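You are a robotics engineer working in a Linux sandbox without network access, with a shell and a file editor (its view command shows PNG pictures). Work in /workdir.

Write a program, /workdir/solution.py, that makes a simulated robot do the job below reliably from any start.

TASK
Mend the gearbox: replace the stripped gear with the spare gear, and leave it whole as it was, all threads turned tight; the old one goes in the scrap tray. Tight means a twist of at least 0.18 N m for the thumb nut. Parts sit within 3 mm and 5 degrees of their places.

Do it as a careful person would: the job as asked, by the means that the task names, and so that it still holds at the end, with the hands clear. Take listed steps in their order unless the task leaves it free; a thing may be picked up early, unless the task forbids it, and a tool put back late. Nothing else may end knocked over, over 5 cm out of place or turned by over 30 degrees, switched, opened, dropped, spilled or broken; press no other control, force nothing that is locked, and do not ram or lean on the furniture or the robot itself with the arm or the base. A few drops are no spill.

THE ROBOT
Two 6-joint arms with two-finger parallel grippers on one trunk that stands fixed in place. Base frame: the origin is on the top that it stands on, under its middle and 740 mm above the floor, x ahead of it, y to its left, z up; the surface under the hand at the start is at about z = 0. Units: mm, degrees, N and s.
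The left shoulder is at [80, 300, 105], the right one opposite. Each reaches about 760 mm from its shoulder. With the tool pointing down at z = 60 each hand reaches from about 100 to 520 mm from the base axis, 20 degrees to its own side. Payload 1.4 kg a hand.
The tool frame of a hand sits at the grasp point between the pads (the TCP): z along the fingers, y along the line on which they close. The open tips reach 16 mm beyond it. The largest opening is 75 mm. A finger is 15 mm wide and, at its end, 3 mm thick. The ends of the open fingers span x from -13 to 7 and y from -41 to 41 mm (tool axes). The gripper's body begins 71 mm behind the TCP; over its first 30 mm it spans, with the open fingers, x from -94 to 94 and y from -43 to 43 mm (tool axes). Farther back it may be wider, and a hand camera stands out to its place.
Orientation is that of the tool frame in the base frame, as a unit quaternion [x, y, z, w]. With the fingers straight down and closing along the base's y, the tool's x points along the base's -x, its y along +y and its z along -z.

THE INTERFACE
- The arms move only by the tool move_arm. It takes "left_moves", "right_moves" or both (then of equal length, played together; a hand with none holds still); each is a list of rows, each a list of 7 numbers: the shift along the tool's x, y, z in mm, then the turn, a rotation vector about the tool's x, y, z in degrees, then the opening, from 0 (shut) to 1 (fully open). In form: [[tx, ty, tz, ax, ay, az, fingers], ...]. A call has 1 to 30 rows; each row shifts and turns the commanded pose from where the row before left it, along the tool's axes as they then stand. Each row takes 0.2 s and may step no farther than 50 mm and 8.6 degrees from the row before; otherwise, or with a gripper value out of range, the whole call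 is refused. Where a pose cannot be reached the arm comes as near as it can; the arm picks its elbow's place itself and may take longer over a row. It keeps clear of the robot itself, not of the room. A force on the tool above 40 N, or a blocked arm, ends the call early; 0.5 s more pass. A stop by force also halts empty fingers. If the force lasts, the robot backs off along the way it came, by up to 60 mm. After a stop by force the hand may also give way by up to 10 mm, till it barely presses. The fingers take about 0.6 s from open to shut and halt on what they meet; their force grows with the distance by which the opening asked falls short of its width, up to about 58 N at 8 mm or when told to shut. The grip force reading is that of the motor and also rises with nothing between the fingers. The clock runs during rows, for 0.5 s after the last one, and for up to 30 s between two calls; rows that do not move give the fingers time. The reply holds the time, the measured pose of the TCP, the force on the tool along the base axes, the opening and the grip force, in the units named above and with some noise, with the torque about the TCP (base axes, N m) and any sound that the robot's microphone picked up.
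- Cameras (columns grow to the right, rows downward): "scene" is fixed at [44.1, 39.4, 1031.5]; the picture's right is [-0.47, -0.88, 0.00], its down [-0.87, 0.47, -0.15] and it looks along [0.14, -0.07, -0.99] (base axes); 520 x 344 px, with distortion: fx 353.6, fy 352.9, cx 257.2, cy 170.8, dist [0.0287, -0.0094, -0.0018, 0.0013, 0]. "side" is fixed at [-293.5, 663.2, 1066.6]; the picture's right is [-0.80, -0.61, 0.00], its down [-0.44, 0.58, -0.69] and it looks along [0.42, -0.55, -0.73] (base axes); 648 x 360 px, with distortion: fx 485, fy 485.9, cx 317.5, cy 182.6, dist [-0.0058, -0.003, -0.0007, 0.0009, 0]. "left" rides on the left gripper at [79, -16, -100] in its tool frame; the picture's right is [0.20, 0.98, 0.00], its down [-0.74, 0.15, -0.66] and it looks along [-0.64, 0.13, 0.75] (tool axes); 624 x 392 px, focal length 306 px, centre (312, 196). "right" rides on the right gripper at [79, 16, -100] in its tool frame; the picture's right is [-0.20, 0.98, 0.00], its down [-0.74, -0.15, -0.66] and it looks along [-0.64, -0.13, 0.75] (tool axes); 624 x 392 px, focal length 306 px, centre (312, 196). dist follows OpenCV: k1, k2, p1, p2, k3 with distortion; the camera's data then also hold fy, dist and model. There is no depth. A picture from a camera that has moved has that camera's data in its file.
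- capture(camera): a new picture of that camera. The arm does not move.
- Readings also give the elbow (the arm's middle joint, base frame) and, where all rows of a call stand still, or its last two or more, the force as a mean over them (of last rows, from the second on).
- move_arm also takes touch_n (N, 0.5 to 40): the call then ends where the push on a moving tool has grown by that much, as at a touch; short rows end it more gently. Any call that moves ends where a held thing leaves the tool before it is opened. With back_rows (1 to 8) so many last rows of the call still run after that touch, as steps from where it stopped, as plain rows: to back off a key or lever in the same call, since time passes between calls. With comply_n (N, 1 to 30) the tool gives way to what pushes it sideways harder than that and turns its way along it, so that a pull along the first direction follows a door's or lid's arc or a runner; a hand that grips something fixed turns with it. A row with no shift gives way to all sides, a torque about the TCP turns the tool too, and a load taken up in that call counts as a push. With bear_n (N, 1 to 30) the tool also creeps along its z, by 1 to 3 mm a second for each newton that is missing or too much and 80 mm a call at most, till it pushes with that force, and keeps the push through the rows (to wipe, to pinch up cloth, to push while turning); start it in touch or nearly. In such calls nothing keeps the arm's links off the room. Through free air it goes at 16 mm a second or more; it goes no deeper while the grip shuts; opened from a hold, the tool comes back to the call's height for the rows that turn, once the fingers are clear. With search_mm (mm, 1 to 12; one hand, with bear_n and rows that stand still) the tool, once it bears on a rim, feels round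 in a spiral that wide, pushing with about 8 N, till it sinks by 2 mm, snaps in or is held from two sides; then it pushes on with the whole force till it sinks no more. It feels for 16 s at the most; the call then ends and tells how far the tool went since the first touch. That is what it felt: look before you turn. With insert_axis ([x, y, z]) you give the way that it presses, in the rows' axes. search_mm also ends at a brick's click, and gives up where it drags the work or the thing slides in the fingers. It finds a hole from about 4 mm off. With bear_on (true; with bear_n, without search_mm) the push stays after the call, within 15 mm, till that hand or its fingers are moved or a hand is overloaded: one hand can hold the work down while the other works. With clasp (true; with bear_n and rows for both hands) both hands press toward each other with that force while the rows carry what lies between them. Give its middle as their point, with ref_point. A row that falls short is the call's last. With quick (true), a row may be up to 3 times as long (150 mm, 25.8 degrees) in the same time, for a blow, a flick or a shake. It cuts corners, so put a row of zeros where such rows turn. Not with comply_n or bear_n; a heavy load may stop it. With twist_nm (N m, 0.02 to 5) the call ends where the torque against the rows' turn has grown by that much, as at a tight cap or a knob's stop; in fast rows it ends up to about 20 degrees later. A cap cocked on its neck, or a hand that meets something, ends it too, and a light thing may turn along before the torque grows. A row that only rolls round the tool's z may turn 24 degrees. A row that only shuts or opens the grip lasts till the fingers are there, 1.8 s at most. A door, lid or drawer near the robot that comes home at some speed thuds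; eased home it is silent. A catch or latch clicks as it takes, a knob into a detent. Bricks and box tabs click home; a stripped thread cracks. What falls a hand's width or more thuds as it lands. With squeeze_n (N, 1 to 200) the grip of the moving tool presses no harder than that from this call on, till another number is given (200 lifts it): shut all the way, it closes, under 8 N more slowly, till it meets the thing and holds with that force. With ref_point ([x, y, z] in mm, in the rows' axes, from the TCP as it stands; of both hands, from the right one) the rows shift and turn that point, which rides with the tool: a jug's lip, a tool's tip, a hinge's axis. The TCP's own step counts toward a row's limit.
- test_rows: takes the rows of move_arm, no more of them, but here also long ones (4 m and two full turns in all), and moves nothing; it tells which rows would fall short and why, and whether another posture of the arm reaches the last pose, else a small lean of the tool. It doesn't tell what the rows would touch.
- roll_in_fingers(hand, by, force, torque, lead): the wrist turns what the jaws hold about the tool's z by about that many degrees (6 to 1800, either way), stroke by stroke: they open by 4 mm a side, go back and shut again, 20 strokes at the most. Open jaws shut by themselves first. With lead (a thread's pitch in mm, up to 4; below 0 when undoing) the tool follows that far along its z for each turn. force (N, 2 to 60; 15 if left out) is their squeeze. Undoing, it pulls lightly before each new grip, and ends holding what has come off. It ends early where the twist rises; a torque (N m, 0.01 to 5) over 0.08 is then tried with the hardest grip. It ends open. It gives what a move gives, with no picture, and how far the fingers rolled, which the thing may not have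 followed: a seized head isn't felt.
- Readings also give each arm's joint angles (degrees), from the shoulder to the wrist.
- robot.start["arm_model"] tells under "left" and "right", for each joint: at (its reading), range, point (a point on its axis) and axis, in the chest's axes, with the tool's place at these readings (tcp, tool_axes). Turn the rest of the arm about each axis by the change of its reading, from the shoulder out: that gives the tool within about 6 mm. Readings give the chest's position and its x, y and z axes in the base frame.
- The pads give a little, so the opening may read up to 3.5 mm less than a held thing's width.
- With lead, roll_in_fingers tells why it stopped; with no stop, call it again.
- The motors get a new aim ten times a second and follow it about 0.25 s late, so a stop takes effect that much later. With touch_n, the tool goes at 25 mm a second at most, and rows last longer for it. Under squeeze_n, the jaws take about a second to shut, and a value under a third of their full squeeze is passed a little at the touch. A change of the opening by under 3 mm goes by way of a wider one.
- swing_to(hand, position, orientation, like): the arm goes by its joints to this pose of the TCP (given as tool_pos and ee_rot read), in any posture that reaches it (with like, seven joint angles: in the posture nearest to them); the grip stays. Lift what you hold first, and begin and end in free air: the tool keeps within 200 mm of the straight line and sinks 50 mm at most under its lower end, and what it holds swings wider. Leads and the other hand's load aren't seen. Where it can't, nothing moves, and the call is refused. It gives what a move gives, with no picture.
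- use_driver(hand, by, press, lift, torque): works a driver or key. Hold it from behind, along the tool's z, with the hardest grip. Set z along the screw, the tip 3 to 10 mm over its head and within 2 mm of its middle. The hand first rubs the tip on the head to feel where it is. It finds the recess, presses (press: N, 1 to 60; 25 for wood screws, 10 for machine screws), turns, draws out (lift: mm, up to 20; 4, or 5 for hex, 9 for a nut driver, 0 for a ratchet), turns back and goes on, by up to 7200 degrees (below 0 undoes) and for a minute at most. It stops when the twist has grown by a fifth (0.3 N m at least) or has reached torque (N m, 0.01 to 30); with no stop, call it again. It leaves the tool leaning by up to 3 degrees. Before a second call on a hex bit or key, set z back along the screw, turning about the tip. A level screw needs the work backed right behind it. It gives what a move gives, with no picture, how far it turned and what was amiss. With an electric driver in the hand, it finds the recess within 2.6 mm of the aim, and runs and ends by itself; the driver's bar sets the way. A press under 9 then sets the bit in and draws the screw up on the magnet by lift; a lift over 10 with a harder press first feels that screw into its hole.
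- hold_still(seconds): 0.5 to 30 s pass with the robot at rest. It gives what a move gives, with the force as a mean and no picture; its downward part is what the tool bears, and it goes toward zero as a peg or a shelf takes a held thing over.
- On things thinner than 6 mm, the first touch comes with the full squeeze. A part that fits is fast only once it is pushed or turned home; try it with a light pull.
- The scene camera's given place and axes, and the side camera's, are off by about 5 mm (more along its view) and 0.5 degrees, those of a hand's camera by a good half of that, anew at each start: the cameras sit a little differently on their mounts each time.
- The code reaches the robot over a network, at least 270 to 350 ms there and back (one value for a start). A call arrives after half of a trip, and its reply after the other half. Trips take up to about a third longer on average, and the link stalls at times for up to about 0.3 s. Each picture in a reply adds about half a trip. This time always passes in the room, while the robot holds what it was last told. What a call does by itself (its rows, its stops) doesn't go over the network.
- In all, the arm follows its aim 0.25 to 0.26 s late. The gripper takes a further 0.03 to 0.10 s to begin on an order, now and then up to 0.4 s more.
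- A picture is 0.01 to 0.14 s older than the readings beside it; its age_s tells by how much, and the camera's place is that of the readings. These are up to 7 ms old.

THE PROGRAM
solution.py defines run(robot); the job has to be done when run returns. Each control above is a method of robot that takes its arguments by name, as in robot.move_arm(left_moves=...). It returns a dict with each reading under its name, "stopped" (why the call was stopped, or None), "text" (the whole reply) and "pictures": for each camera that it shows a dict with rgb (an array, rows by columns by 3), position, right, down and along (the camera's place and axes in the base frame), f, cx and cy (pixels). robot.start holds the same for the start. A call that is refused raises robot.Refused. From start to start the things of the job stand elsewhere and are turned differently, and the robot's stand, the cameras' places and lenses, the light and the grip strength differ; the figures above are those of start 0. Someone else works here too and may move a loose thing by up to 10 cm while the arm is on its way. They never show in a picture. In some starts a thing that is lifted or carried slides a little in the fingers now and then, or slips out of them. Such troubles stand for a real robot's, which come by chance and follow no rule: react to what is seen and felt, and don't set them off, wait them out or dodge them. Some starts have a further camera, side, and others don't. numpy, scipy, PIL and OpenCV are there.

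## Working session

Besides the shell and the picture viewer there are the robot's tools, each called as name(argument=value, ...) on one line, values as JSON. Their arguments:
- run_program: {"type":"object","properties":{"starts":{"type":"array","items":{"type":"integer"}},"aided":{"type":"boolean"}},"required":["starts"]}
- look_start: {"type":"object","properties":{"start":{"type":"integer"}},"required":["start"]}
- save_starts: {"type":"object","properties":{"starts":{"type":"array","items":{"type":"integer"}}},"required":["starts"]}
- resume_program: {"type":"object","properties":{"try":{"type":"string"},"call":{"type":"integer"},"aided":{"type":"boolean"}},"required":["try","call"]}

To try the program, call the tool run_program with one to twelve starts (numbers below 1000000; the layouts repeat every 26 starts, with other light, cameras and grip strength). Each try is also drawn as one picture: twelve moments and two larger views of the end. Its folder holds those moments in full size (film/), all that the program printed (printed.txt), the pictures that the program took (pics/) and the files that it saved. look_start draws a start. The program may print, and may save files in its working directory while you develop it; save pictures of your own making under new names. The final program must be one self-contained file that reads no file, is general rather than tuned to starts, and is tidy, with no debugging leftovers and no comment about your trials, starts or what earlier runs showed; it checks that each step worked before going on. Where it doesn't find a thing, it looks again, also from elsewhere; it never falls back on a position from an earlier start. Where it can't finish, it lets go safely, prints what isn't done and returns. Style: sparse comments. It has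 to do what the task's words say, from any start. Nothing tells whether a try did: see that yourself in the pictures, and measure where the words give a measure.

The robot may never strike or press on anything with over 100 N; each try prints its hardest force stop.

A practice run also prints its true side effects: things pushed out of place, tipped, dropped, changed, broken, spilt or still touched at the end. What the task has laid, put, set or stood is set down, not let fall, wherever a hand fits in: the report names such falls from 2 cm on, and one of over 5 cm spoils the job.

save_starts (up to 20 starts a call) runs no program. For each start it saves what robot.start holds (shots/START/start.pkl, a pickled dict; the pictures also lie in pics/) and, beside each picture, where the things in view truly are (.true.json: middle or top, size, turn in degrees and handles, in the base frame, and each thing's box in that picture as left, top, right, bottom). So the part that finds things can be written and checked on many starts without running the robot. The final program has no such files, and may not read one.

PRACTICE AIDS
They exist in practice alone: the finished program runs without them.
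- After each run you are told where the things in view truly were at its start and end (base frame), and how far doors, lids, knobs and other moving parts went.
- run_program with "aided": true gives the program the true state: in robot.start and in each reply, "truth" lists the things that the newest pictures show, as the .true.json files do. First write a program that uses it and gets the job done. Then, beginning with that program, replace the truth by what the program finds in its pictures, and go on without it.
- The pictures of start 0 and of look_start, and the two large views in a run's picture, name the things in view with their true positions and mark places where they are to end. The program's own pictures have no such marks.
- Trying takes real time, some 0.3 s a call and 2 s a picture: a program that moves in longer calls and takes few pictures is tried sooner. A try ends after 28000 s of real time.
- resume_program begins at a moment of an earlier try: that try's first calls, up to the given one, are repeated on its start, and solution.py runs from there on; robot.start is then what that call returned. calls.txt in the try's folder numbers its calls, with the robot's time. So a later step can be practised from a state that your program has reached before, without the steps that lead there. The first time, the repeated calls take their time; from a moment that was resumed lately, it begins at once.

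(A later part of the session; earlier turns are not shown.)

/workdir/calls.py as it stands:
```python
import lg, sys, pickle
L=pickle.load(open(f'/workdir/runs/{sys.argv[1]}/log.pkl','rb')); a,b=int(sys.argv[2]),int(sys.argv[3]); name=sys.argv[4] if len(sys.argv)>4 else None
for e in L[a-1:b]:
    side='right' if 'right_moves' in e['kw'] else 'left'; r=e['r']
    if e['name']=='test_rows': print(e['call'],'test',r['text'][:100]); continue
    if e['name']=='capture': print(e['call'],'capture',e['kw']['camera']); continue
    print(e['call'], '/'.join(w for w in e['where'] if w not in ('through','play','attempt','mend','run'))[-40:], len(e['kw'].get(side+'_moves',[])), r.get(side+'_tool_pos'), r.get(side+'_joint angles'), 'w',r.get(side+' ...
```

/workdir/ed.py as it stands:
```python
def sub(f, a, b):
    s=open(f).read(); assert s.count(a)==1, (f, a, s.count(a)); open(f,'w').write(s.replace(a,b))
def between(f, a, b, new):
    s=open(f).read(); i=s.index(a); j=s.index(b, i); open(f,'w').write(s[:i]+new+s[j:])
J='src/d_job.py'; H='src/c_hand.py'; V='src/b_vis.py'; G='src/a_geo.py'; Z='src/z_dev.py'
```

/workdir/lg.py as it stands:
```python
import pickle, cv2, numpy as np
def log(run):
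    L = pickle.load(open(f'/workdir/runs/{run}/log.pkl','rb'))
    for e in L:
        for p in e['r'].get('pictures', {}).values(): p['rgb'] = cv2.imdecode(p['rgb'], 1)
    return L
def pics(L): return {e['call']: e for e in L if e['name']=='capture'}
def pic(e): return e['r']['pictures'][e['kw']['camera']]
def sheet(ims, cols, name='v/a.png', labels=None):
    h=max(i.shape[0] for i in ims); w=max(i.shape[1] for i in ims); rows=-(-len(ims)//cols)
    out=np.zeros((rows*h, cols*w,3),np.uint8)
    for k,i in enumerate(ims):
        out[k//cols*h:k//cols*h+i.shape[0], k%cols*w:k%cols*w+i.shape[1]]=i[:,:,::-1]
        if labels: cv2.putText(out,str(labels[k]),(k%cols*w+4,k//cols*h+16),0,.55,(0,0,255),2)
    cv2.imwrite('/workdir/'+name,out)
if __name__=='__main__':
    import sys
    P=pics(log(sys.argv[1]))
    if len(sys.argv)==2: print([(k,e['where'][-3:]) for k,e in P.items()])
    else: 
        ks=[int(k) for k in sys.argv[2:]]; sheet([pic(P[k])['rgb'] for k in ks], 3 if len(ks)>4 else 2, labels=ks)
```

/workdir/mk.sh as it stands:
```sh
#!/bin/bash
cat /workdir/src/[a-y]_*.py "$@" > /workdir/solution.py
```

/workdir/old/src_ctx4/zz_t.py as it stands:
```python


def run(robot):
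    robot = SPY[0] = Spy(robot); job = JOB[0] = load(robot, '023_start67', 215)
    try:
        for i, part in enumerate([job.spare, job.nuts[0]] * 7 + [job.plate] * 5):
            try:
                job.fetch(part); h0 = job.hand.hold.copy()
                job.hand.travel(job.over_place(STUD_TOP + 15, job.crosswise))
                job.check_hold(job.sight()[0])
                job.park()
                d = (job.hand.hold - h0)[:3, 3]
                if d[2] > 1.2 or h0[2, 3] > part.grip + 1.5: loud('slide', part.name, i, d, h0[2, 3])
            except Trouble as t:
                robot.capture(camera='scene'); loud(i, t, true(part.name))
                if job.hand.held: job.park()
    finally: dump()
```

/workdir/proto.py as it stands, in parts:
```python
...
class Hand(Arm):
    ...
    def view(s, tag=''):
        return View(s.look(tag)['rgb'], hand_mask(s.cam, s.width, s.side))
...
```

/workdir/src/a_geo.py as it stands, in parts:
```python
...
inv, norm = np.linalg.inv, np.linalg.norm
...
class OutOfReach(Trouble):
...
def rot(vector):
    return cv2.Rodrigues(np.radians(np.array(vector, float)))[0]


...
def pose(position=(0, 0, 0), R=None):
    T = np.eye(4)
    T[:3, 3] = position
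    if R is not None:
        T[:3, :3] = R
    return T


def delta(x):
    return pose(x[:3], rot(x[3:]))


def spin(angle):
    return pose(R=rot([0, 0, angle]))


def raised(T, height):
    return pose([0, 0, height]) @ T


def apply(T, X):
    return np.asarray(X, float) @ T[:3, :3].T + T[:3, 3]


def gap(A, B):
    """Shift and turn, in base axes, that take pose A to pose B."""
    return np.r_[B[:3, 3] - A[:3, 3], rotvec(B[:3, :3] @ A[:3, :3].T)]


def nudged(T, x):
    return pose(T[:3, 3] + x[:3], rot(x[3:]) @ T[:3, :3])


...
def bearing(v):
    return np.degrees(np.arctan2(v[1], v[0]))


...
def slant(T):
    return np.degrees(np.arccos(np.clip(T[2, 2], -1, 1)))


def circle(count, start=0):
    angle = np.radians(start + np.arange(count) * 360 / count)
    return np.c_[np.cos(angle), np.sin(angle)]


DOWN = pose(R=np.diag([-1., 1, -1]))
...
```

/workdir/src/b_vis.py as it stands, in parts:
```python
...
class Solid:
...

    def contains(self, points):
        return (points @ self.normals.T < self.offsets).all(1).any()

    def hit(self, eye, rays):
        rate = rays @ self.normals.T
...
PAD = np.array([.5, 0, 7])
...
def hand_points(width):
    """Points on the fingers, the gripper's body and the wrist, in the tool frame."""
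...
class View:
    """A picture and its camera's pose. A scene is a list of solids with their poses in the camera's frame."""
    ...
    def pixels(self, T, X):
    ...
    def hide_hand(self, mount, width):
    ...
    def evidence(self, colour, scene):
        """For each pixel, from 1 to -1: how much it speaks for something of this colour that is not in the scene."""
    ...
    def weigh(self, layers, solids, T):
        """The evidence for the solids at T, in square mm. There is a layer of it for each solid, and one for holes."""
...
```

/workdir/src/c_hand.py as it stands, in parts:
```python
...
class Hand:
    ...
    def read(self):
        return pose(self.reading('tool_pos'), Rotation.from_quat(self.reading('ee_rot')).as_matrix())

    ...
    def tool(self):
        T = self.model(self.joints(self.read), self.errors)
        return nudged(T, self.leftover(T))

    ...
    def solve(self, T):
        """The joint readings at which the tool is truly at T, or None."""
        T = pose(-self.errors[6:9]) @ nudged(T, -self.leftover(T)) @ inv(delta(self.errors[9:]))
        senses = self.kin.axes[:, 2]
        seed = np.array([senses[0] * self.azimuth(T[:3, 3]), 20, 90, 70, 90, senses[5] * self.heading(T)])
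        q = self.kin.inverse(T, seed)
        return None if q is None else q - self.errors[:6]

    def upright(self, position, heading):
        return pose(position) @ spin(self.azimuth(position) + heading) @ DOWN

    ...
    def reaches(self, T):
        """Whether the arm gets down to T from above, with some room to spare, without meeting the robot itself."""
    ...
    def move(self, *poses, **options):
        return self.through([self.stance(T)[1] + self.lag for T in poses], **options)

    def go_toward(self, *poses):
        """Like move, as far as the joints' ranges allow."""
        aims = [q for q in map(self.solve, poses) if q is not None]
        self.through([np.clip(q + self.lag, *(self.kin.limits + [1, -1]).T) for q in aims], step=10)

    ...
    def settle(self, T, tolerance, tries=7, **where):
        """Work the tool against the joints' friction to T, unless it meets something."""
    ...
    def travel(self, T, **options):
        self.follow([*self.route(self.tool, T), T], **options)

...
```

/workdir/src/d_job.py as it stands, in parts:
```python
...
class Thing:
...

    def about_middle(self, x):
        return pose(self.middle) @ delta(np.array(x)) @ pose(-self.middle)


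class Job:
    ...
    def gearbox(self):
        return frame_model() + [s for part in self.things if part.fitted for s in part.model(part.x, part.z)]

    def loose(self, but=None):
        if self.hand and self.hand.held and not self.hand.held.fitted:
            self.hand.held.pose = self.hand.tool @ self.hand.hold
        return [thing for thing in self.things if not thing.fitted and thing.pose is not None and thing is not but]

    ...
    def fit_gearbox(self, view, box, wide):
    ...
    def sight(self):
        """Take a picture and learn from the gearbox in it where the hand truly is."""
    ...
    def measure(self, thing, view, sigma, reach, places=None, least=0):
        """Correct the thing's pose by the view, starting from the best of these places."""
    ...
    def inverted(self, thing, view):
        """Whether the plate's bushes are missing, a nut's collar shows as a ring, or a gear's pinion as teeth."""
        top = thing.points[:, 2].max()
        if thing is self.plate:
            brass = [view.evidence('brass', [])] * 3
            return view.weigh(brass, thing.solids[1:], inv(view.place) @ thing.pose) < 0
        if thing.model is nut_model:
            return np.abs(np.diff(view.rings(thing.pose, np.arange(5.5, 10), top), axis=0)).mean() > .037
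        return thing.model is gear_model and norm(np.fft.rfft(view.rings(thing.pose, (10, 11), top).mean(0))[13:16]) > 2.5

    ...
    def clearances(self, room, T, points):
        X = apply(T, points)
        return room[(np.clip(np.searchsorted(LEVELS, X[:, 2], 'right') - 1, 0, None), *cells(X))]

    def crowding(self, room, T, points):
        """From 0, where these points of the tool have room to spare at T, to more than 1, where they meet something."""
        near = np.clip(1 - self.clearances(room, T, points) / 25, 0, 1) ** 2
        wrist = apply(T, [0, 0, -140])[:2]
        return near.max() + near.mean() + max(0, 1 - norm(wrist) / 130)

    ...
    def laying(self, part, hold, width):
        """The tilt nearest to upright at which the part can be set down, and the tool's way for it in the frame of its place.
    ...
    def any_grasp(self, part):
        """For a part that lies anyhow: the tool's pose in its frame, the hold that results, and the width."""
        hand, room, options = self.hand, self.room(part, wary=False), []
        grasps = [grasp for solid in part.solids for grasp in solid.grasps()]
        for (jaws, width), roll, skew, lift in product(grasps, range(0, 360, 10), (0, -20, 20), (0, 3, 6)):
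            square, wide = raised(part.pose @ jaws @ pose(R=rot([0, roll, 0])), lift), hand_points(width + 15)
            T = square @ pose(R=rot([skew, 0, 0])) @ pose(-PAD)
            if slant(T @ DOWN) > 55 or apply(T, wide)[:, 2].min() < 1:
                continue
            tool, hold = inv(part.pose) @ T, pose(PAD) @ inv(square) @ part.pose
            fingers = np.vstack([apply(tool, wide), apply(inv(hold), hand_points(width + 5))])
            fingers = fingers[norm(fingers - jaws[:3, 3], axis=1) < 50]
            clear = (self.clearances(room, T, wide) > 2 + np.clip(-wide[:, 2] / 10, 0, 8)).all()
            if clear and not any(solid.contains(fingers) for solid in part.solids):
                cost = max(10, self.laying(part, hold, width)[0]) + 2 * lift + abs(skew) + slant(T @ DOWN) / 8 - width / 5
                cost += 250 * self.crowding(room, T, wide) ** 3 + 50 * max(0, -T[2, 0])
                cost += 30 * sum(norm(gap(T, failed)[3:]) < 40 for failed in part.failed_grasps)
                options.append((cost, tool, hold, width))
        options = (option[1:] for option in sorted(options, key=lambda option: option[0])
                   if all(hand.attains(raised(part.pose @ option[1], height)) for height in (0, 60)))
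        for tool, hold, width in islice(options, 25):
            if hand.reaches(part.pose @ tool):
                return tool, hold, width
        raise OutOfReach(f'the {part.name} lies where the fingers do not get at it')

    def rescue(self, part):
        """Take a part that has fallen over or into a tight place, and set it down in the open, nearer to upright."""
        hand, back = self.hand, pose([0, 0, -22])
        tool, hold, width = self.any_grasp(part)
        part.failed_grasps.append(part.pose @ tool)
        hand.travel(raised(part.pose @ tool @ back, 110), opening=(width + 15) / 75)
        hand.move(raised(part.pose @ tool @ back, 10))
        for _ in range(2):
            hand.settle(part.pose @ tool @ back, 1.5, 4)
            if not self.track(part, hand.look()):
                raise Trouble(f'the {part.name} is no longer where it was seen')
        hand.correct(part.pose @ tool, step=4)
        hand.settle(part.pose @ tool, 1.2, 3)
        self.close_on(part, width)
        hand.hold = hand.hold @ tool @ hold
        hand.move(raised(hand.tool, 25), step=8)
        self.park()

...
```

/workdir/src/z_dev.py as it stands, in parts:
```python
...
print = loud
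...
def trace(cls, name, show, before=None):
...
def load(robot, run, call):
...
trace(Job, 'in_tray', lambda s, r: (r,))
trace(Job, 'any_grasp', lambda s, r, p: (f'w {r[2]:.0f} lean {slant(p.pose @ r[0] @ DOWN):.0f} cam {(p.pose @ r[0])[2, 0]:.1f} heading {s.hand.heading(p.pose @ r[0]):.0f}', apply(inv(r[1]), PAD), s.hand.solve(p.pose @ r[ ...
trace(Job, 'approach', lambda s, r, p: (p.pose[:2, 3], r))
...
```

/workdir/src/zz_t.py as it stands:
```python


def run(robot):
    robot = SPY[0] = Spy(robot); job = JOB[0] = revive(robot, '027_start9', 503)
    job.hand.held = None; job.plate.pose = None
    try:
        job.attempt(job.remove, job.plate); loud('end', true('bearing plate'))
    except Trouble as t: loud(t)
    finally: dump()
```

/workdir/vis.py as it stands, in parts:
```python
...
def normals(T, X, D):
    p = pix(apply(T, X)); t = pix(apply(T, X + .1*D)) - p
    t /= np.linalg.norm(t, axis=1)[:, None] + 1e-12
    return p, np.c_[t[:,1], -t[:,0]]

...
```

View /workdir/v/a.png

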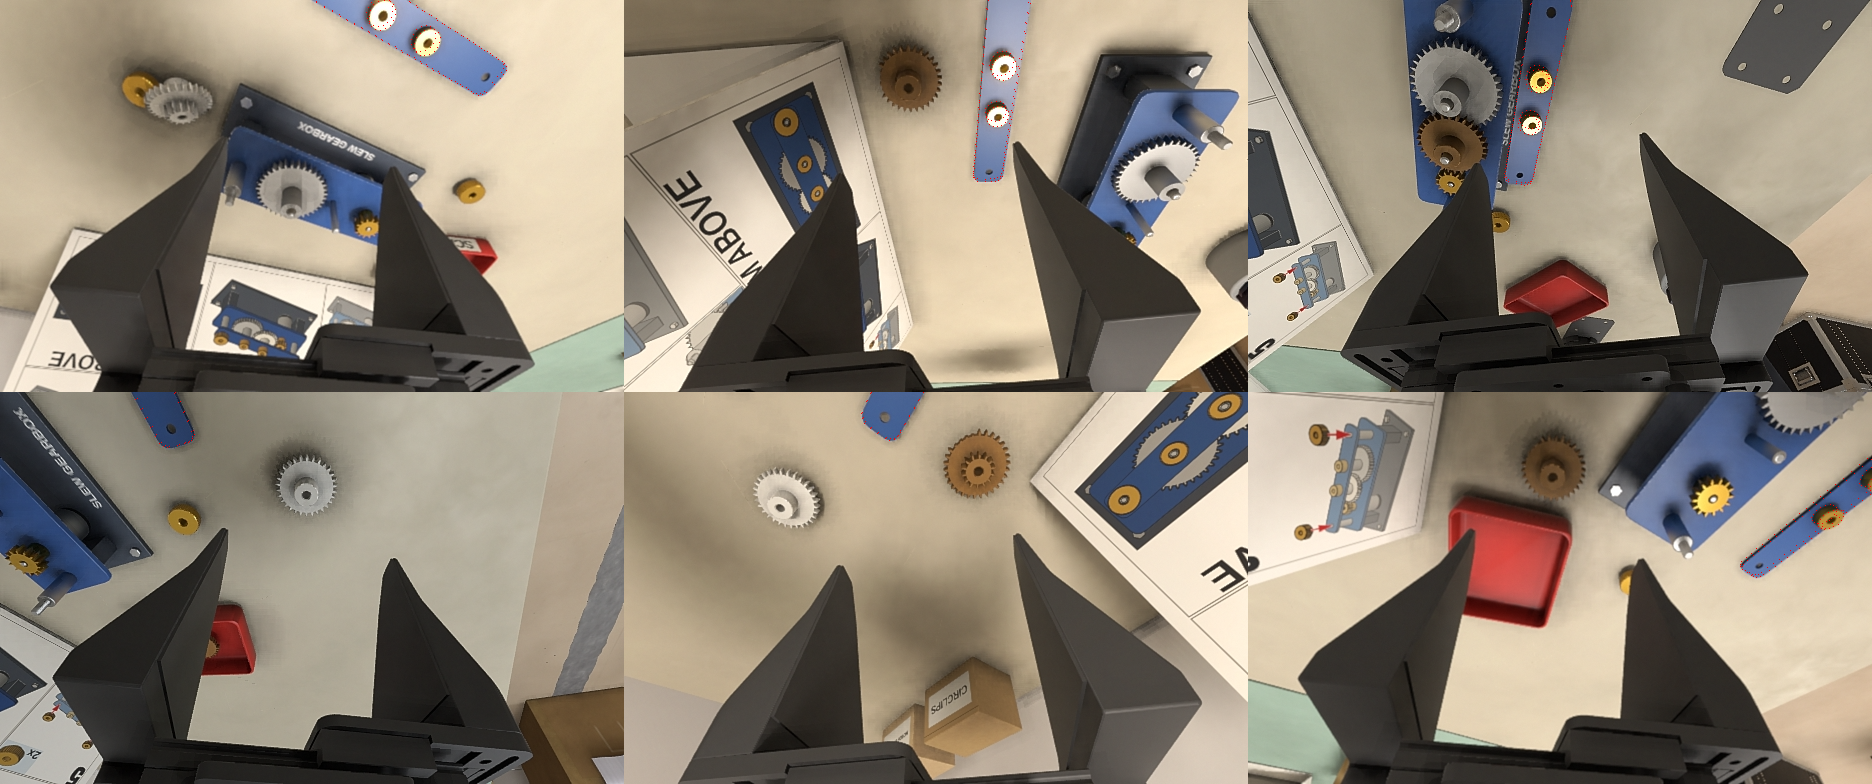

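```bash
cd /workdir && python - <<'E'
from ed import *
sub(J, '''            brass = [view.evidence('brass', [])] * 3
            return view.weigh(brass, thing.solids[1:], inv(view.place) @ thing.pose) < 0
''', '''            return view.weigh([view.evidence('blue', [])] * 3, thing.solids[1:], inv(view.place) @ thing.pose) > 50
''')
sub(J, "Whether the plate's bushes are missing,", "Whether the plate is blue in its bushes' place,")
E
cat > t28.py <<'E'
import sys, pickle, zlib, numpy as np, cv2, lg, glob
exec(''.join(open(f).read() for f in sorted(glob.glob('src/[a-y]_*.py')))+open('src/z_dev.py').read())
out=[]
for run in ['029_start9']+[f'028_start{i}' for i in range(6)]:
    st=pickle.load(open(f'runs/{run}/states.pkl','rb')); job=load(None,run,min(st))
    for k,e in lg.pics(lg.log(run)).items():
        if e['where'][-2:]==['find','look'] and 'parts' in e:
            for p,(T,f) in zip(job.things,e['parts']): p.pose,p.fitted=T,f
            p=job.plate
            if p.fitted or p.pose is None: continue
            v=View(lg.pic(e), e['tool']@e['mount'], e['table']); v.hide_hand(e['mount'],e['width'])
            level = pose(apply(p.pose, p.middle)) @ spin(bearing(p.pose[:2, 0])) @ pose(-p.middle)
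            if job.measure(p, v, [8, 8, 4, .3, .3, 4], 20, [level], 28): out.append(round(v.weigh([v.evidence('blue',[])]*3,p.solids[1:],inv(v.place)@p.pose)))
print(out)
E
python t28.py; ./mk.sh src/z_dev.py src/zz_t.py
```

```text
[484, -652, -625, -510, -457, -466, -462, -434, -471, -449, -368, -676, 0, -320, -591, -302, 0, 0, -733, -598, -638, -487, -320, -633, -570]
```

resume_program(try="027_start9", call=503, aided=true)

```text
start 9: the program ran to its end; ended at 998 s after 72 calls; force stops 0; side effects: none; picture: runs/030_start9/film.png
truly, at the start (base frame, mm): motor pinion middle [309.0, 125.0, 61.0], turned -135.0 degrees; output gear middle [259.0, 75.0, 66.0], turned -135.0 degrees; spare gear middle [400.0, 180.0, 14.0], turned -44.0 degrees; bearing plate middle [278.0, 94.0, 87.0], turned -135.0 degrees; thumb nut middle [329.0, 145.0, 92.0], turned -135.0 degrees; thumb nut middle [227.0, 43.0, 92.0], turned -135.0 degrees; stripped gear middle [285.0, 102.0, 66.0], turned -135.0 degrees; scrap top [469.0, 311.0, 4.0], turned -148.0 degrees; scrap tray middle [469.0, 311.0, 14.0], turned -148.0 degrees; box of circlips middle [292.0, -415.0, 37.0], turned -137.0 degrees; gearbox leaflet middle [516.0, -29.0, 133.0], turned -154.0 degrees; box of motor brushes middle [202.0, -517.0, 37.0], turned -132.0 degrees
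truly, at the end (base frame, mm): motor pinion middle [309.0, 125.0, 61.0], turned -135.0 degrees; output gear middle [259.0, 75.0, 66.0], turned -135.0 degrees; spare gear middle [182.0, 236.0, 14.0], turned -107.0 degrees; bearing plate middle [240.0, 180.0, 7.0], turned -124.0 degrees; thumb nut middle [327.0, 247.0, 12.0], turned 136.0 degrees; thumb nut middle [174.0, 25.0, 7.0], turned -17.0 degrees; stripped gear middle [469.0, 311.0, 18.0], turned -90.0 degrees; scrap top [469.0, 311.0, 4.0], turned -148.0 degrees; box of motor brushes middle [202.0, -517.0, 37.0], turned -132.0 degrees; box of circlips middle [292.0, -415.0, 37.0], turned -137.0 degrees; scrap tray middle [469.0, 311.0, 14.0], turned -148.0 degrees; gearbox leaflet middle [516.0, -29.0, 133.0], turned -154.0 degrees
[26 905s] no grip on the bearing plate; trying again
[56 960s] the bearing plate slipped out of the fingers; trying again
[72 994s] end ([240.0, 180.0, 7.0], -124.0, 0)
```

```bash
cd /workdir && ls runs | tail -3 && cat runs/030_start9/trace.txt | cut -c1-230; python calls.py 030_start9 1 72 plate | cut -c1-250 | sed -n '20,27p;40,58p'; python lg.py 030_start9
```

```text
028_start5
029_start9
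030_start9
[0 854s] == remove bearing plate
[0 854s] == find bearing plate
[4 862s] measure bearing plate False 0.00 0 None
[10 876s] make_out bearing plate True [252.97 151.31] [262.23 153.72  11.68] 176 ([253.0, 148.0, 7.0], -141.0, 180)
[11 876s] measure bearing plate False 0.47 97 [-1.12  1.74  3.92  0.    0.01 -0.47] [253.72 147.12  13.51] tilt 176.4 ([253.0, 148.0, 7.0], -141.0, 180)
[11 876s] == rescue bearing plate
[12 876s] any_grasp w 28 lean 38 cam 0.5 heading -98 [-59.61   0.37  -4.09] [ 87.69   1.83 142.89  34.01 129.41 -61.7 ]
[17 894s] settle 1.65 [ 0.24 -0.35 -0.18  0.15 -0.04  0.19]
[18 894s] track True [261.13 150.84  11.28] ([253.0, 148.0, 7.0], -141.0, 180)
[19 895s] settle 1.26 [ 0.32 -0.55 -0.43  0.4  -0.29  0.3 ]
[20 895s] track True [261.13 150.84  11.28] ([253.0, 148.0, 7.0], -141.0, 180)
[24 901s] settle 7.82 [ 0.32 -0.55 -0.43  0.4  -0.29  0.3 ]
[26 905s] no grip on the bearing plate; trying again
[26 905s] == recover bearing plate
[30 914s] sight 0.68 72 [-0.24 -0.12  0.31 -0.01  0.02  0.12]
[30 914s] measure bearing plate False 0.22 39 [ 0.06 -0.18 -3.39  0.   -0.21  0.09] [295.77 109.55  81.7 ] tilt 0.0 ([261.0, 150.0, 7.0], -131.0, 180)
[32 917s] sight 0.61 102 [ 0.58 -0.67 -0.88 -0.16 -0.05  0.02]
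[32 917s] measure bearing plate False 0.04 5 [-0.05  0.02  0.86 -0.05 -0.17  0.06] [295.77 109.55  81.7 ] tilt 0.0 ([261.0, 150.0, 7.0], -131.0, 180)
[32 917s] == remove bearing plate
[32 917s] == find bearing plate
[34 921s] measure bearing plate False 0.14 31 [-6.18 -1.36 -0.72  0.    0.01  4.75] [252.62 144.24  13.1 ] tilt 176.4 ([261.0, 150.0, 7.0], -131.0, 180)
[40 935s] make_out bearing plate True [273.23 167.39] [272.36 159.51  12.61] 172 ([261.0, 150.0, 7.0], -131.0, 180)
[41 935s] measure bearing plate False 0.44 87 [-4.11  0.3   2.08  0.    0.01  0.29] [265.39 151.36  14.68] tilt 171.9 ([261.0, 150.0, 7.0], -131.0, 180)
[41 935s] == rescue bearing plate
[42 935s] any_grasp w 28 lean 32 cam 0.5 heading 77 [81.05 -0.84 -4.04] [ -3.12  19.63 118.31  55.68  61.91  47.02]
[45 947s] settle 1.07 [ 0.16 -0.47 -0.38  0.65 -0.14  0.1 ]
[46 947s] track True [272.04 158.95  12.89] ([261.0, 150.0, 7.0], -131.0, 180)
[46 947s] settle 0.73 [ 0.05 -0.41 -0.33  0.86 -0.03 -0.04]
[47 947s] track True [272.04 158.95  12.89] ([261.0, 150.0, 7.0], -131.0, 180)
[51 953s] settle 1.33 [-0.05 -0.49 -0.24  1.01  0.22 -0.09]
[52 955s] close_on bearing plate 28.5 39.4 [69.79  9.51 47.44]
[53 956s] == park
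[55 956s] free_spot [316. 260.   0.] 70
[56 960s]   !! ['stopped in row 5 (left hand): the held thing left the tool; the commanded pose is now the measured one']
[56 960s] the bearing plate slipped out of the fingers; trying again
[56 960s] == recover bearing plate
[60 969s] sight 0.93 119 [-0.48  1.46  0.85 -0.06  0.02 -0.3 ]
[60 969s] measure bearing plate False 0.22 39 [-0.02 -0.18 -3.61  0.11  0.02 -0.02] [295.77 109.55  81.7 ] tilt 0.0 ([240.0, 180.0, 7.0], -124.0, 0)
[62 972s] sight 0.89 126 [ 0.54 -0.62 -0.3  -0.05 -0.22  0.34]
[62 972s] measure bearing plate False 0.03 3 [-0.05 -0.    0.27 -0.03  0.03 -0.04] [295.77 109.55  81.7 ] tilt 0.0 ([240.0, 180.0, 7.0], -124.0, 0)
[62 972s] == remove bearing plate
[62 972s] == find bearing plate
[64 978s] measure bearing plate False 0.00 0 None [320.29 220.06   0.  ] tilt 0.0 ([240.0, 180.0, 7.0], -124.0, 0)
[70 994s] make_out bearing plate True [338.02 257.45] [248.83 189.22   4.12] 9 ([240.0, 180.0, 7.0], -124.0, 0)
[71 994s] measure bearing plate True 1.00 44 [ 0.02  0.61  0.22 -0.   -0.    0.08] [255.22 197.85   2.45] tilt 0.0 ([240.0, 180.0, 7.0], -124.0, 0)
[72 994s] approach [255.22 197.85] (-15, 0)
[72 994s] end ([240.0, 180.0, 7.0], -124.0, 0)
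20 capture left
21 <module>/remove/set_right/rescue/correct 6 [199.8, 95.7, 29.9] [88.8, 2.1, 0.0, 141.2, 35.3, 129.5, -61.2] w 43.3 0.1 [-3.5, -0.4, 5.0] 0.03 ([253.0, 148.0, 7.0], -140.0, 180)
22 >/remove/set_right/rescue/settle/correct 1 [201.5, 95.6, 30.0] [88.5, 2.2, 0.0, 141.3, 34.9, 129.7, -61.4] w 43.1 0.1 [-10.4, -4.3, 9.8] 0.18 ([253.0, 148.0, 7.0], -139.0, 180)
23 >/remove/set_right/rescue/settle/correct 1 [201.8, 95.8, 29.8] [88.4, 2.2, 0.0, 141.3, 34.8, 129.7, -61.6] w 43.1 0.0 [-10.9, -1.3, 12.7] 0.17 ([253.0, 147.0, 7.0], -139.0, 180)
24 remove/set_right/rescue/settle/go_toward 2 [202.8, 93.7, 30.2] [88.4, 2.3, 0.0, 141.5, 34.0, 130.2, -62.1] w 43.1 0.5 [-2.7, 2.0, 2.8] 0.05 ([253.0, 147.0, 7.0], -137.0, 180)
25 e>/remove/set_right/rescue/close_on/grip 1 [206.4, 97.2, 33.0] [88.1, 2.5, 0.0, 141.6, 34.2, 131.9, -60.6] w 3.5 53.5 [-1.7, 2.5, 3.3] 0.24 ([267.0, 139.0, 22.0], -148.0, 113)
26 e>/remove/set_right/rescue/close_on/grip 1 [205.4, 95.8, 30.3] [88.1, 2.7, 0.0, 141.6, 33.8, 131.2, -61.0] w 42.7 0.1 [-0.1, 2.0, 2.3] 0.11 ([261.0, 150.0, 7.0], -131.0, 180)
27 _as_main/_run_code/<module>/recover/grip 1 [205.3, 93.9, 29.6] [88.2, 2.8, 0.0, 141.6, 33.3, 131.0, -61.8] w 32.7 0.2 [0.5, 1.8, 0.8] 0.0 ([261.0, 150.0, 7.0], -131.0, 180)
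40 capture left
41 capture left
42 test every row is in reach
43 move/set_right/rescue/travel/follow/move 10 [311.3, 214.1, 146.3] [-4.5, 10.9, 0.0, 98.4, 84.0, 62.1, 45.5] w 43.0 0.0 [-1.9, -1.3, 0.0] 0.06 ([261.0, 150.0, 7.0], -131.0, 180)
44 de/<module>/remove/set_right/rescue/move 4 [313.8, 214.5, 48.9] [-4.6, 17.2, 0.0, 113.5, 62.4, 62.1, 45.4] w 43.0 0.1 [0.4, -0.5, 1.4] 0.03 ([261.0, 150.0, 7.0], -131.0, 180)
45 >/remove/set_right/rescue/settle/correct 2 [309.0, 216.4, 38.1] [-5.0, 18.7, 0.0, 114.9, 61.2, 62.1, 44.8] w 43.0 0.1 [-0.3, -1.0, 1.5] 0.05 ([261.0, 150.0, 7.0], -131.0, 180)
46 capture left
47 capture left
48 <module>/remove/set_right/rescue/correct 6 [306.6, 207.4, 19.7] [-3.3, 19.7, 0.0, 118.0, 55.8, 62.0, 46.5] w 43.0 0.0 [-5.0, -0.8, 1.9] 0.01 ([261.0, 150.0, 7.0], -131.0, 180)
49 >/remove/set_right/rescue/settle/correct 1 [305.8, 204.1, 19.5] [-3.0, 19.6, 0.0, 118.5, 55.2, 61.1, 47.2] w 43.0 0.2 [2.4, 1.2, 0.9] -0.04 ([261.0, 150.0, 7.0], -131.0, 180)
50 >/remove/set_right/rescue/settle/correct 1 [303.9, 204.0, 19.9] [-2.8, 19.7, 0.0, 118.4, 55.8, 61.6, 47.2] w 43.0 0.2 [-0.7, -0.9, -0.1] 0.03 ([261.0, 150.0, 7.0], -131.0, 180)
51 >/remove/set_right/rescue/settle/correct 1 [304.3, 204.9, 19.7] [-2.9, 19.6, 0.0, 118.4, 55.8, 61.7, 47.3] w 43.1 0.8 [0.2, -0.1, -0.2] -0.03 ([261.0, 150.0, 7.0], -131.0, 180)
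52 e>/remove/set_right/rescue/close_on/grip 1 [302.0, 208.1, 17.8] [-3.0, 19.6, 0.0, 118.5, 56.1, 62.8, 46.7] w 28.5 39.4 [-4.4, 0.0, 0.2] -0.12 ([260.0, 150.0, 7.0], -129.0, 178)
53 de/<module>/remove/set_right/rescue/move 4 [300.8, 210.1, 36.4] [-2.8, 17.0, 0.0, 116.4, 60.5, 64.0, 46.4] w 27.7 34.0 [1.0, 0.8, -1.6] -0.09 ([264.0, 151.0, 19.0], -124.0, 173)
54 test every row is in reach
55 test every row is in reach
56 /set_right/rescue/park/carry/follow/move 30 [306.4, 210.6, 100.5] [-2.7, 12.7, 0.0, 106.1, 75.1, 64.3, 46.6] w 0.0 0.1 [0.4, -0.7, 3.1] -0.03 ([240.0, 180.0, 7.0], -124.0, 0)
57 _as_main/_run_code/<module>/recover/grip 1 [306.6, 211.0, 100.6] [-2.8, 12.7, 0.0, 106.1, 75.1, 64.3, 46.6] w 32.2 0.1 [0.7, 0.5, 0.8] -0.01 ([240.0, 180.0, 7.0], -124.0, 0)
58 ain/_run_code/<module>/recover/go_toward 3 [303.3, 211.0, 126.1] [-2.8, 11.2, 0.0, 102.1, 81.0, 64.3, 46.6] w 32.2 0.1 [-1.0, -0.5, -1.7] 0.0 ([240.0, 180.0, 7.0], -124.0, 0)
[(1, ['find', 'guesses', 'overviews']), (2, ['find', 'guesses', 'overviews']), (4, ['set_right', 'find', 'look']), (6, ['find', 'make_out', 'look']), (8, ['find', 'make_out', 'look']), (10, ['find', 'make_out', 'look']), (11, ['set_right', 'find', 'look']), (18, ['set_right', 'rescue', 'look']), (20, ['set_right', 'rescue', 'look']), (30, ['on_pin', 'sight', 'look']), (32, ['on_pin', 'sight', 'look']), (34, ['set_right', 'find', 'look']), (36, ['find', 'make_out', 'look']), (38, ['find', 'make_out', 'look']), (40, ['find', 'make_out', 'look']), (41, ['set_right', 'find', 'look']), (46, ['set_right', 'rescue', 'look']), (47, ['set_right', 'rescue', 'look']), (60, ['on_pin', 'sight', 'look']), (62, ['on_pin', 'sight', 'look']), (64, ['set_right', 'find', 'look']), (66, ['find', 'make_out', 'look']), (68, ['find', 'make_out', 'look']), (70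, ['find', 'make_out', 'look']), (71, ['set_right', 'find', 'look'])]
```

```bash
cd /workdir && cat > t29.py <<'E'
import sys, pickle, zlib, numpy as np, cv2, lg, glob
exec(''.join(open(f).read() for f in sorted(glob.glob('src/[a-y]_*.py')))+open('src/z_dev.py').read())
run='030_start9'; L=lg.log(run); job=load(None,run,11); h=job.hand
e=L[19]; v=View(lg.pic(e), e['tool']@e['mount'], e['table']); v.hide_hand(e['mount'],e['width']); h.reply=L[18]['r']
m=job.fit_gearbox(v,job.box,True); print(bool(m),m.share,m.count,m.x)
corr=delta(m.x)
for k in (19,21,23):
    h.reply=L[k-1]['r']; T=inv(job.box)@h.tool@corr; X=apply(T,hand_points(43))
    print(k,'tcp',T[:3,3],'z',T[:3,2],'tips',apply(T,[[0,21.5,14],[0,-21.5,14]]))
    for i,s in enumerate(job.gearbox()):
        d=(X@s.normals.T-s.offsets).max(1)
        if d.min()<6: print('   ',i,s.z0,s.z1,s.centre,round(d.min(),1),hand_points(43)[d.argmin()])
print(apply(inv(job.box),[253,148,7]), apply(inv(job.box),[278,94,87]))
im=cv2.resize(lg.pic(e)['rgb'],None,fx=2,fy=2); h.reply=L[18]['r']
for s in job.gearbox():
    for q in v.pixels(inv(h.tool@corr@h.mount)@job.box,s.corners): cv2.circle(im,tuple(np.int32(2*q+1)),1,(255,0,0),-1)
lg.sheet([im],1)
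E
python t29.py
```

```text
True 0.9111111111111111 82 [ 3.75 -3.12  0.26  0.92 -0.18  0.26]
19 tcp [ 62.39 -77.43  39.94] z [-0.43  0.43 -0.8 ] tips [[ 62.12 -52.08  36.04]
 [ 50.56 -90.88  21.56]]
21 tcp [ 59.11 -65.11  27.83] z [-0.42  0.44 -0.79] tips [[ 59.15 -39.73  24.12]
 [ 47.25 -78.29   9.28]]
23 tcp [ 57.58 -63.73  27.71] z [-0.43  0.44 -0.79] tips [[ 57.52 -38.33  24.1 ]
 [ 45.67 -76.87   9.17]]
[ -7.82 -57.44   7.  ] [12.8  -1.62 87.  ]
```

View /workdir/v/a.png

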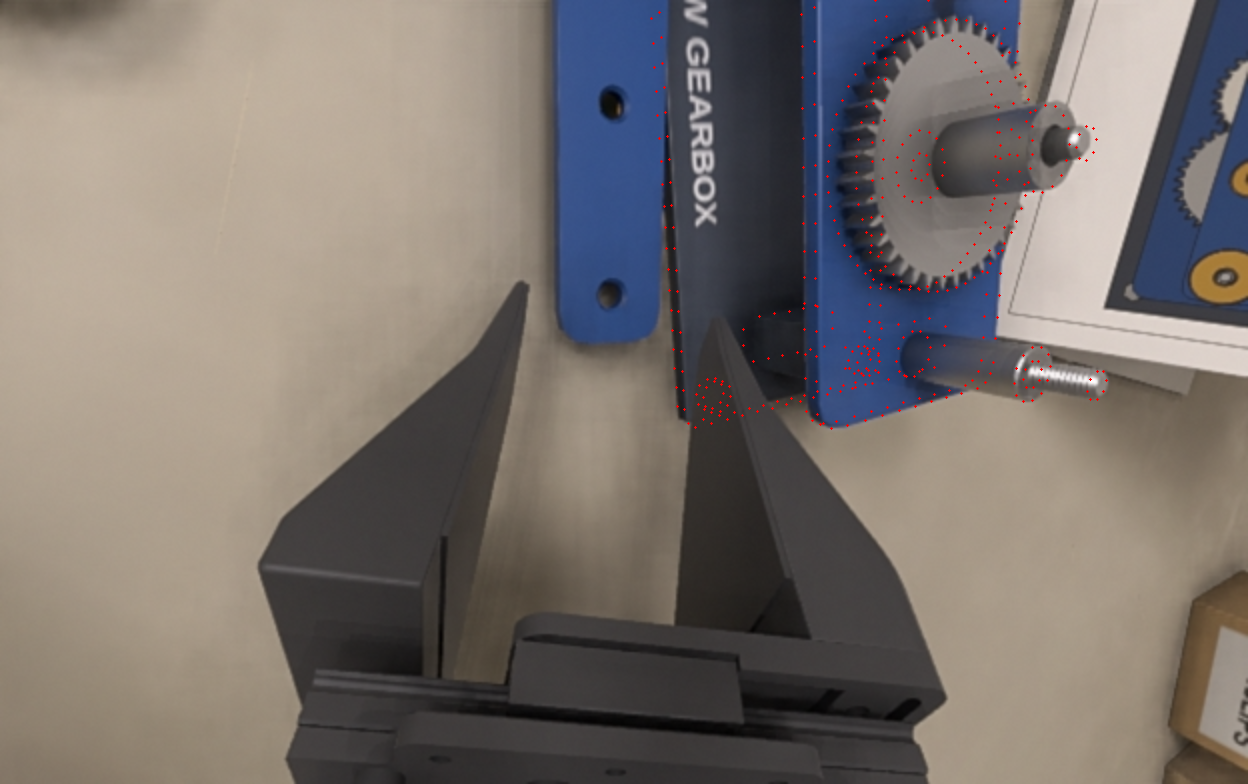

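```bash
cd /workdir && python - <<'E'
from ed import *
sub(J, '''            clear = (self.clearances(room, T, wide) > 2 + np.clip(-wide[:, 2] / 10, 0, 8)).all()
            if clear and not any(solid.contains(fingers) for solid in part.solids):
                cost = max(10, self.laying(part, hold, width)[0]) + 2 * lift +''', '''            pads = [apply(tool, [PAD + [0, k * (width / 2 - 1.5), z] for z in range(-10, 5, 2)]) for k in (1, -1)]
            clear = (self.clearances(room, T, wide) > 2 + np.clip(-wide[:, 2] / 10, 0, 8)).all()
            if clear and all(map(part.contains, pads)) and not part.contains(fingers):
                cost = max(10, self.laying(part, hold, width)[0]) + lift ** 2 +''')
sub(J, '''    def about_middle(self, x):''', '''    def contains(self, points):
        return any(solid.contains(points) for solid in self.solids)

    def about_middle(self, x):''')
E
python t26.py 2>&1 | cut -c1-150 | grep -E "grasp|fingers|room"; ./mk.sh src/z_dev.py src/zz_t.py
```

```text
  grasp w 25 lean 7 cam 0.1 heading 61 q [ 64.97  30.23  90.82  61.83  91.44 -48.41] pad [-1.61  2.51  9.89] -> tilt 46 lean 44 n 1 0.9s
  grasp w 25 lean 39 cam 0.6 heading -86 q [ 90.5   52.53  68.28  69.15 126.74 -59.44] pad [-0.    0.    9.55] -> tilt 96 lean 44 n 1 1.8s
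  grasp w 14 lean 37 cam 0.6 heading 131 q [-15.32   1.9  143.26  19.4   59.69 111.06] pad [ 0.8   1.65 -2.96] -> tilt 113 lean 47 n 1 1.1s
  grasp w 46 lean 22 cam 0.4 heading -28 q [13.54 31.4  91.44 70.81 77.6  18.39] pad [ 0. -0. 13.] -> tilt 33 lean 47 n 1 1.6s
  grasp w 25 lean 2 cam 0.0 heading 64 q [14.32 28.25 89.81 58.58 90.79 60.73] pad [-0.88  2.87  9.55] -> tilt 46 lean 44 n 1 1.1s
  grasp w 25 lean 15 cam -0.0 heading 15 q [-2.58 37.48 79.93 61.82 75.31  4.87] pad [-0.    3.    9.55] -> tilt 46 lean 44 n 1 1.0s
  grasp w 46 lean 3 cam 0.0 heading 39 q [ 40.67  40.95  72.49  67.94  94.66 -36.6 ] pad [-0.  0. 13.] -> tilt 0 lean 0 n 1 1.7s
  grasp w 28 lean 10 cam 0.2 heading -128 q [ 23.76  -1.51 116.3   67.24  82.26 111.85] pad [52.65 -0.    1.9 ] -> tilt 3 lean 7 n 1 2.2s
  grasp w 25 lean 21 cam 0.4 heading 58 q [-0.86 29.61 99.25 67.32 76.43 41.47] pad [ 0.   -0.    9.55] -> tilt 27 lean 43 n 1 0.8s
  grasp w 46 lean 14 cam 0.0 heading -115 q [  42.9   -40.2   155.43   52.59   89.93 -100.24] pad [-0.38  0.62 15.91] -> tilt 0 lean 0 n 1 1.7s
   the bearing plate lies where the fingers do not get at it
```

resume_program(try="027_start9", call=503, aided=true)

```text
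start 9: the program ran to its end; ended at 1292 s after 158 calls; force stops 0; side effects: none; picture: runs/031_start9/film.png
truly, at the start (base frame, mm): motor pinion middle [309.0, 125.0, 61.0], turned -135.0 degrees; output gear middle [259.0, 75.0, 66.0], turned -135.0 degrees; spare gear middle [400.0, 180.0, 14.0], turned -44.0 degrees; bearing plate middle [278.0, 94.0, 87.0], turned -135.0 degrees; thumb nut middle [329.0, 145.0, 92.0], turned -135.0 degrees; thumb nut middle [227.0, 43.0, 92.0], turned -135.0 degrees; stripped gear middle [285.0, 102.0, 66.0], turned -135.0 degrees; scrap top [469.0, 311.0, 4.0], turned -148.0 degrees; scrap tray middle [469.0, 311.0, 14.0], turned -148.0 degrees; box of circlips middle [292.0, -415.0, 37.0], turned -137.0 degrees; gearbox leaflet middle [516.0, -29.0, 133.0], turned -154.0 degrees; box of motor brushes middle [202.0, -517.0, 37.0], turned -132.0 degrees
truly, at the end (base frame, mm): motor pinion middle [309.0, 125.0, 61.0], turned -135.0 degrees; output gear middle [259.0, 75.0, 66.0], turned -135.0 degrees; spare gear middle [182.0, 236.0, 14.0], turned -107.0 degrees; bearing plate middle [253.0, 148.0, 7.0], turned -141.0 degrees; thumb nut middle [343.0, 231.0, 12.0], turned 144.0 degrees; thumb nut middle [174.0, 25.0, 7.0], turned -17.0 degrees; stripped gear middle [469.0, 311.0, 18.0], turned -90.0 degrees; scrap top [469.0, 311.0, 4.0], turned -148.0 degrees; box of motor brushes middle [202.0, -517.0, 37.0], turned -132.0 degrees; box of circlips middle [292.0, -415.0, 37.0], turned -137.0 degrees; scrap tray middle [469.0, 311.0, 14.0], turned -148.0 degrees
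[11 876s] the bearing plate lies where the fingers do not get at it; trying again
[26 909s] the bearing plate lies where the fingers do not get at it; trying again
[53 995s] the bearing plate lies where the fingers do not get at it; trying again
[68 1027s] the bearing plate lies where the fingers do not get at it; trying again
[88 1095s] the bearing plate lies where the fingers do not get at it; trying again
[103 1125s] the bearing plate lies where the fingers do not get at it; trying again
[123 1193s] the bearing plate lies where the fingers do not get at it; trying again
[138 1223s] the bearing plate lies where the fingers do not get at it; trying again
[158 1292s] the bearing plate lies where the fingers do not get at it; giving up
[158 1292s] the bearing plate could not be handled
```

```bash
cd /workdir && python - <<'E'
from ed import *
sub(J, '''        """For a part that lies anyhow: the tool's pose in its frame, the hold that results, and the width."""''',
 '''        """For a part that lies anyhow: the tool's pose in its frame, the hold that results, and the width; or None."""''')
sub(J, '''            clear = (self.clearances(room, T, wide) > 2 + np.clip(-wide[:, 2] / 10, 0, 8)).all()
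            if clear and all(''', '''            if self.fits(room, T, wide) and all(''')
between(J, "        for tool, hold, width in islice(options, 25):", "        hand.travel(raised(part.pose @ tool @ back, 110)", '''        return next((grasp for grasp in islice(options, 25) if hand.reaches(part.pose @ grasp[0])), None)

    def any_shove(self, part):
        """The tool's way for pushing a part out of a corner with the shut fingers."""
        hand, room, points, options = self.hand, self.room(part, wary=False), hand_points(0), []
        X, middle = apply(part.pose, part.points), apply(part.pose, part.middle)
        leans = [np.eye(3)] + [rot([*(lean * axis), 0]) for lean in (20, 35) for axis in circle(8, bearing(self.box[:2, 0]))]
        for ahead in np.c_[circle(12, bearing(part.pose[:2, 0])), np.zeros(12)]:
            freedom = [self.clearances(room, pose(distance * ahead), X).clip(0, 30).mean() for distance in (0, 25, 50, 70)]
            in_line = X[(np.abs(np.cross(X - middle, ahead)[:, 2]) < 8) & (X[:, 2] > 8)]
            gain = np.mean(freedom[1:]) - freedom[0]
            if gain < 1 or not len(in_line):
                continue
            tip = np.r_[middle[:2], 7] + ahead * (((in_line - middle) @ ahead).min() - 12)
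            for lean, heading in product(leans, range(-90, 91, 30)):
                R = lean @ hand.upright(tip, heading)[:3, :3]
                way = [pose(tip + distance * ahead, R) @ pose([0, 0, -14]) for distance in range(0, 81, 20)]
                if all(self.fits(room, T, points) for T in way) and not part.contains(apply(inv(part.pose) @ way[0], points)):
                    crowding = max(self.crowding(room, T, points) for T in way)
                    options.append((250 * crowding ** 3 + slant(way[0] @ DOWN) / 4 - 3 * gain, way))
        ways = (way for _, way in sorted(options, key=lambda option: option[0]) if all(map(hand.attains, way)))
        for way in islice(ways, 15):
            if all(map(hand.reaches, way[::4])):
                return way
        raise OutOfReach(f'the {part.name} lies where the fingers do not get at it')

    def shove(self, part):
        hand, way = self.hand, self.any_shove(part)
        hand.travel(raised(way[0], 115), opening=0)
        hand.move(raised(way[0], 25))
        self.sight()
        hand.settle(raised(way[0], 12), 2, 4)
        hand.move(*way, step=5, touch_n=14)
        hand.go_toward(nudged(hand.tool, np.r_[gap(way[1], way[0])[:3] / 2, 0, 0, 0]), raised(hand.tool, 40))
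        part.pose = nudged(part.pose, gap(way[1], way[-1]))

    def rescue(self, part):
        """Take a part that has fallen over or into a tight place, and set it down in the open, nearer to upright."""
        hand, back, grasp = self.hand, pose([0, 0, -22]), self.any_grasp(part)
        if grasp is None:
            return self.shove(part)
        tool, hold, width = grasp
        part.failed_grasps.append(part.pose @ tool)
''')
sub(J, '''    def crowding(self, room''', '''    def fits(self, room, T, points):
        """Whether these points of the tool are clear at T; those far from the fingertips are less sure and need more room."""
        return (self.clearances(room, T, points) > 2 + np.clip(-points[:, 2] / 10, 0, 8)).all()

    def crowding(self, room''')
sub(Z, "trace(Job, 'any_grasp', lambda s, r, p: (", "trace(Job, 'any_shove', lambda s, r, p: (apply(inv(s.box), r[0][:3, 3]), apply(inv(s.box), r[-1][:3, 3]), round(slant(r[0] @ DOWN)), s.hand.solve(r[0])))\ntrace(Job, 'any_grasp', lambda s, r, p: r and (")
E
./mk.sh src/z_dev.py src/zz_t.py; cat > t30.py <<'E'
import sys, pickle, zlib, numpy as np, cv2, lg, glob, time
exec(''.join(open(f).read() for f in sorted(glob.glob('src/[a-y]_*.py')))+open('src/z_dev.py').read())
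for run,k,name in (('031_start9',11,'plate'),('028_start0',200,'plate'),('028_start0',215,'plate')):
    job=load(None,run,k); h=job.hand; h.reaches=lambda T: True; p=job.plate; t=time.time()
    try: w=job.any_shove(p); print(apply(inv(job.box),apply(p.pose,p.middle)),apply(inv(job.box)@w[0],[0,0,14]),apply(inv(job.box)@w[-1],[0,0,14]),slant(w[0]@DOWN),h.heading(w[0]),h.solve(w[0]),time.time()-t)
    except Trouble as t: print(t)
E
python t30.py
```

```text
[-18.75 -55.75  11.93] [-113.94  -44.89    7.  ] [-34.45 -53.96   7.  ] 35.0 -5.186609558230543 [  8.09  -7.69 142.15  17.81  71.19  -6.59] 0.2676370143890381
the bearing plate lies where the fingers do not get at it
the bearing plate lies where the fingers do not get at it
```

```bash
cd /workdir && cat >> t30.py <<'E'
job=load(None,'028_start0',200); h=job.hand; p=job.plate; room=job.room(p,wary=False); X=apply(p.pose,p.points); middle=apply(p.pose,p.middle)
print(apply(inv(job.box),middle), [(t.name,apply(inv(job.box),t.pose[:3,3])) for t in job.loose()], apply(inv(job.box),[*h.base,0]))
for ahead in np.c_[circle(12, bearing(p.pose[:2, 0])), np.zeros(12)]:
    print(ahead@job.box[:3,:3], [job.clearances(room, pose(d * ahead), X).clip(0, 30).mean().round(1) for d in (0, 25, 50, 70)])
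n=[0]; f=h.attains
def att(T): n[0]+=1; return f(T)
h.attains=att
try: job.any_shove(p)
except Trouble: print(n)
E
python t30.py | tail -14
```

```text
[ -0.51 -44.16  13.91] [('thumb nut', array([-141.75,  -38.81,    4.72])), ('thumb nut', array([103.62,  39.57,  -1.63])), ('bearing plate', array([-11.38, -44.96,  13.41])), ('spare gear', array([155.63, -12.15,  -0.61])), ('scrap tray', array([-267.67, -133.13,    0.  ]))] [ 161.55 -232.23    0.  ]
[1.   0.09 0.  ] [np.float32(11.5), np.float32(10.9), np.float32(10.7), np.float32(10.6)]
[0.82 0.57 0.  ] [np.float32(11.5), np.float32(3.9), np.float32(2.0), np.float32(2.3)]
[0.42 0.91 0.  ] [np.float32(11.5), np.float32(1.0), np.float32(0.5), np.float32(0.7)]
[-0.09  1.    0.  ] [np.float32(11.5), np.float32(0.6), np.float32(0.0), np.float32(1.7)]
[-0.57  0.82  0.  ] [np.float32(11.5), np.float32(2.3), np.float32(2.5), np.float32(4.0)]
[-0.91  0.42  0.  ] [np.float32(11.5), np.float32(6.2), np.float32(4.1), np.float32(4.3)]
[-1.   -0.09  0.  ] [np.float32(11.5), np.float32(13.5), np.float32(15.0), np.float32(15.9)]
[-0.82 -0.57  0.  ] [np.float32(11.5), np.float32(21.5), np.float32(27.7), np.float32(29.5)]
[-0.42 -0.91  0.  ] [np.float32(11.5), np.float32(25.8), np.float32(30.0), np.float32(30.0)]
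[ 0.09 -1.    0.  ] [np.float32(11.5), np.float32(26.8), np.float32(30.0), np.float32(30.0)]
[ 0.57 -0.82  0.  ] [np.float32(11.5), np.float32(25.1), np.float32(29.9), np.float32(30.0)]
[ 0.91 -0.42  0.  ] [np.float32(11.5), np.float32(19.7), np.float32(26.5), np.float32(29.1)]
[0]
```

```bash
cd /workdir && python - <<'E'
from ed import *
between(J, "        for ahead in np.c_[circle(12, bearing(part.pose[:2, 0])), np.zeros(12)]:", "            for lean, heading in product(leans", '''        for (x, y), aside, height in product(circle(24, bearing(part.pose[:2, 0])), (0, -7, 7), (7, 10)):
            ahead, tip = np.array([x, y, 0]), np.r_[middle[:2] + [-y * aside, x * aside], height]
            freedom = [self.clearances(room, pose(distance * ahead), X).clip(0, 30).mean() for distance in (0, 25, 50, 70)]
            in_line = X[(np.abs(np.cross(X - tip, ahead)[:, 2]) < 6) & (X[:, 2] > height + 2)]
            gain = np.mean(freedom[1:]) - freedom[0]
            if gain < 1 or not len(in_line):
                continue
            tip += ahead * (((in_line - tip) @ ahead).min() - 12)
''')
sub(J, "slant(way[0] @ DOWN) / 4 - 3 * gain, way))", "slant(way[0] @ DOWN) / 4 + abs(aside) + height - 3 * gain, way))")
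E
./mk.sh src/z_dev.py src/zz_t.py; python t30.py | head -3
```

```text
[-18.75 -55.75  11.93] [ 76.14 -48.66  10.  ] [ -2.98 -60.47  10.  ] 19.999999999999993 -90.53554622414552 [ 74.89 -10.72 143.07  31.62 101.14 -76.78] 1.216139316558838
[ -0.51 -44.16  13.91] [ 48.42 -47.    10.  ] [-31.29 -53.82  10.  ] 20.000000000000046 59.4193454754996 [ 56.56 -17.82 145.77  37.51 104.86 -33.91] 1.0358738899230957
the bearing plate lies where the fingers do not get at itTraceback (most recent call last):
  File "/workdir/t30.py", line 14, in <module>
    try: job.any_shove(p)
         ~~~~~~~~~~~~~^^^
  File "<string>", line 1811, in g
  File "<string>", line 1416, in any_shove
  File "<string>", line 701, in reaches
AttributeError: 'NoneType' object has no attribute 'test_rows'
```

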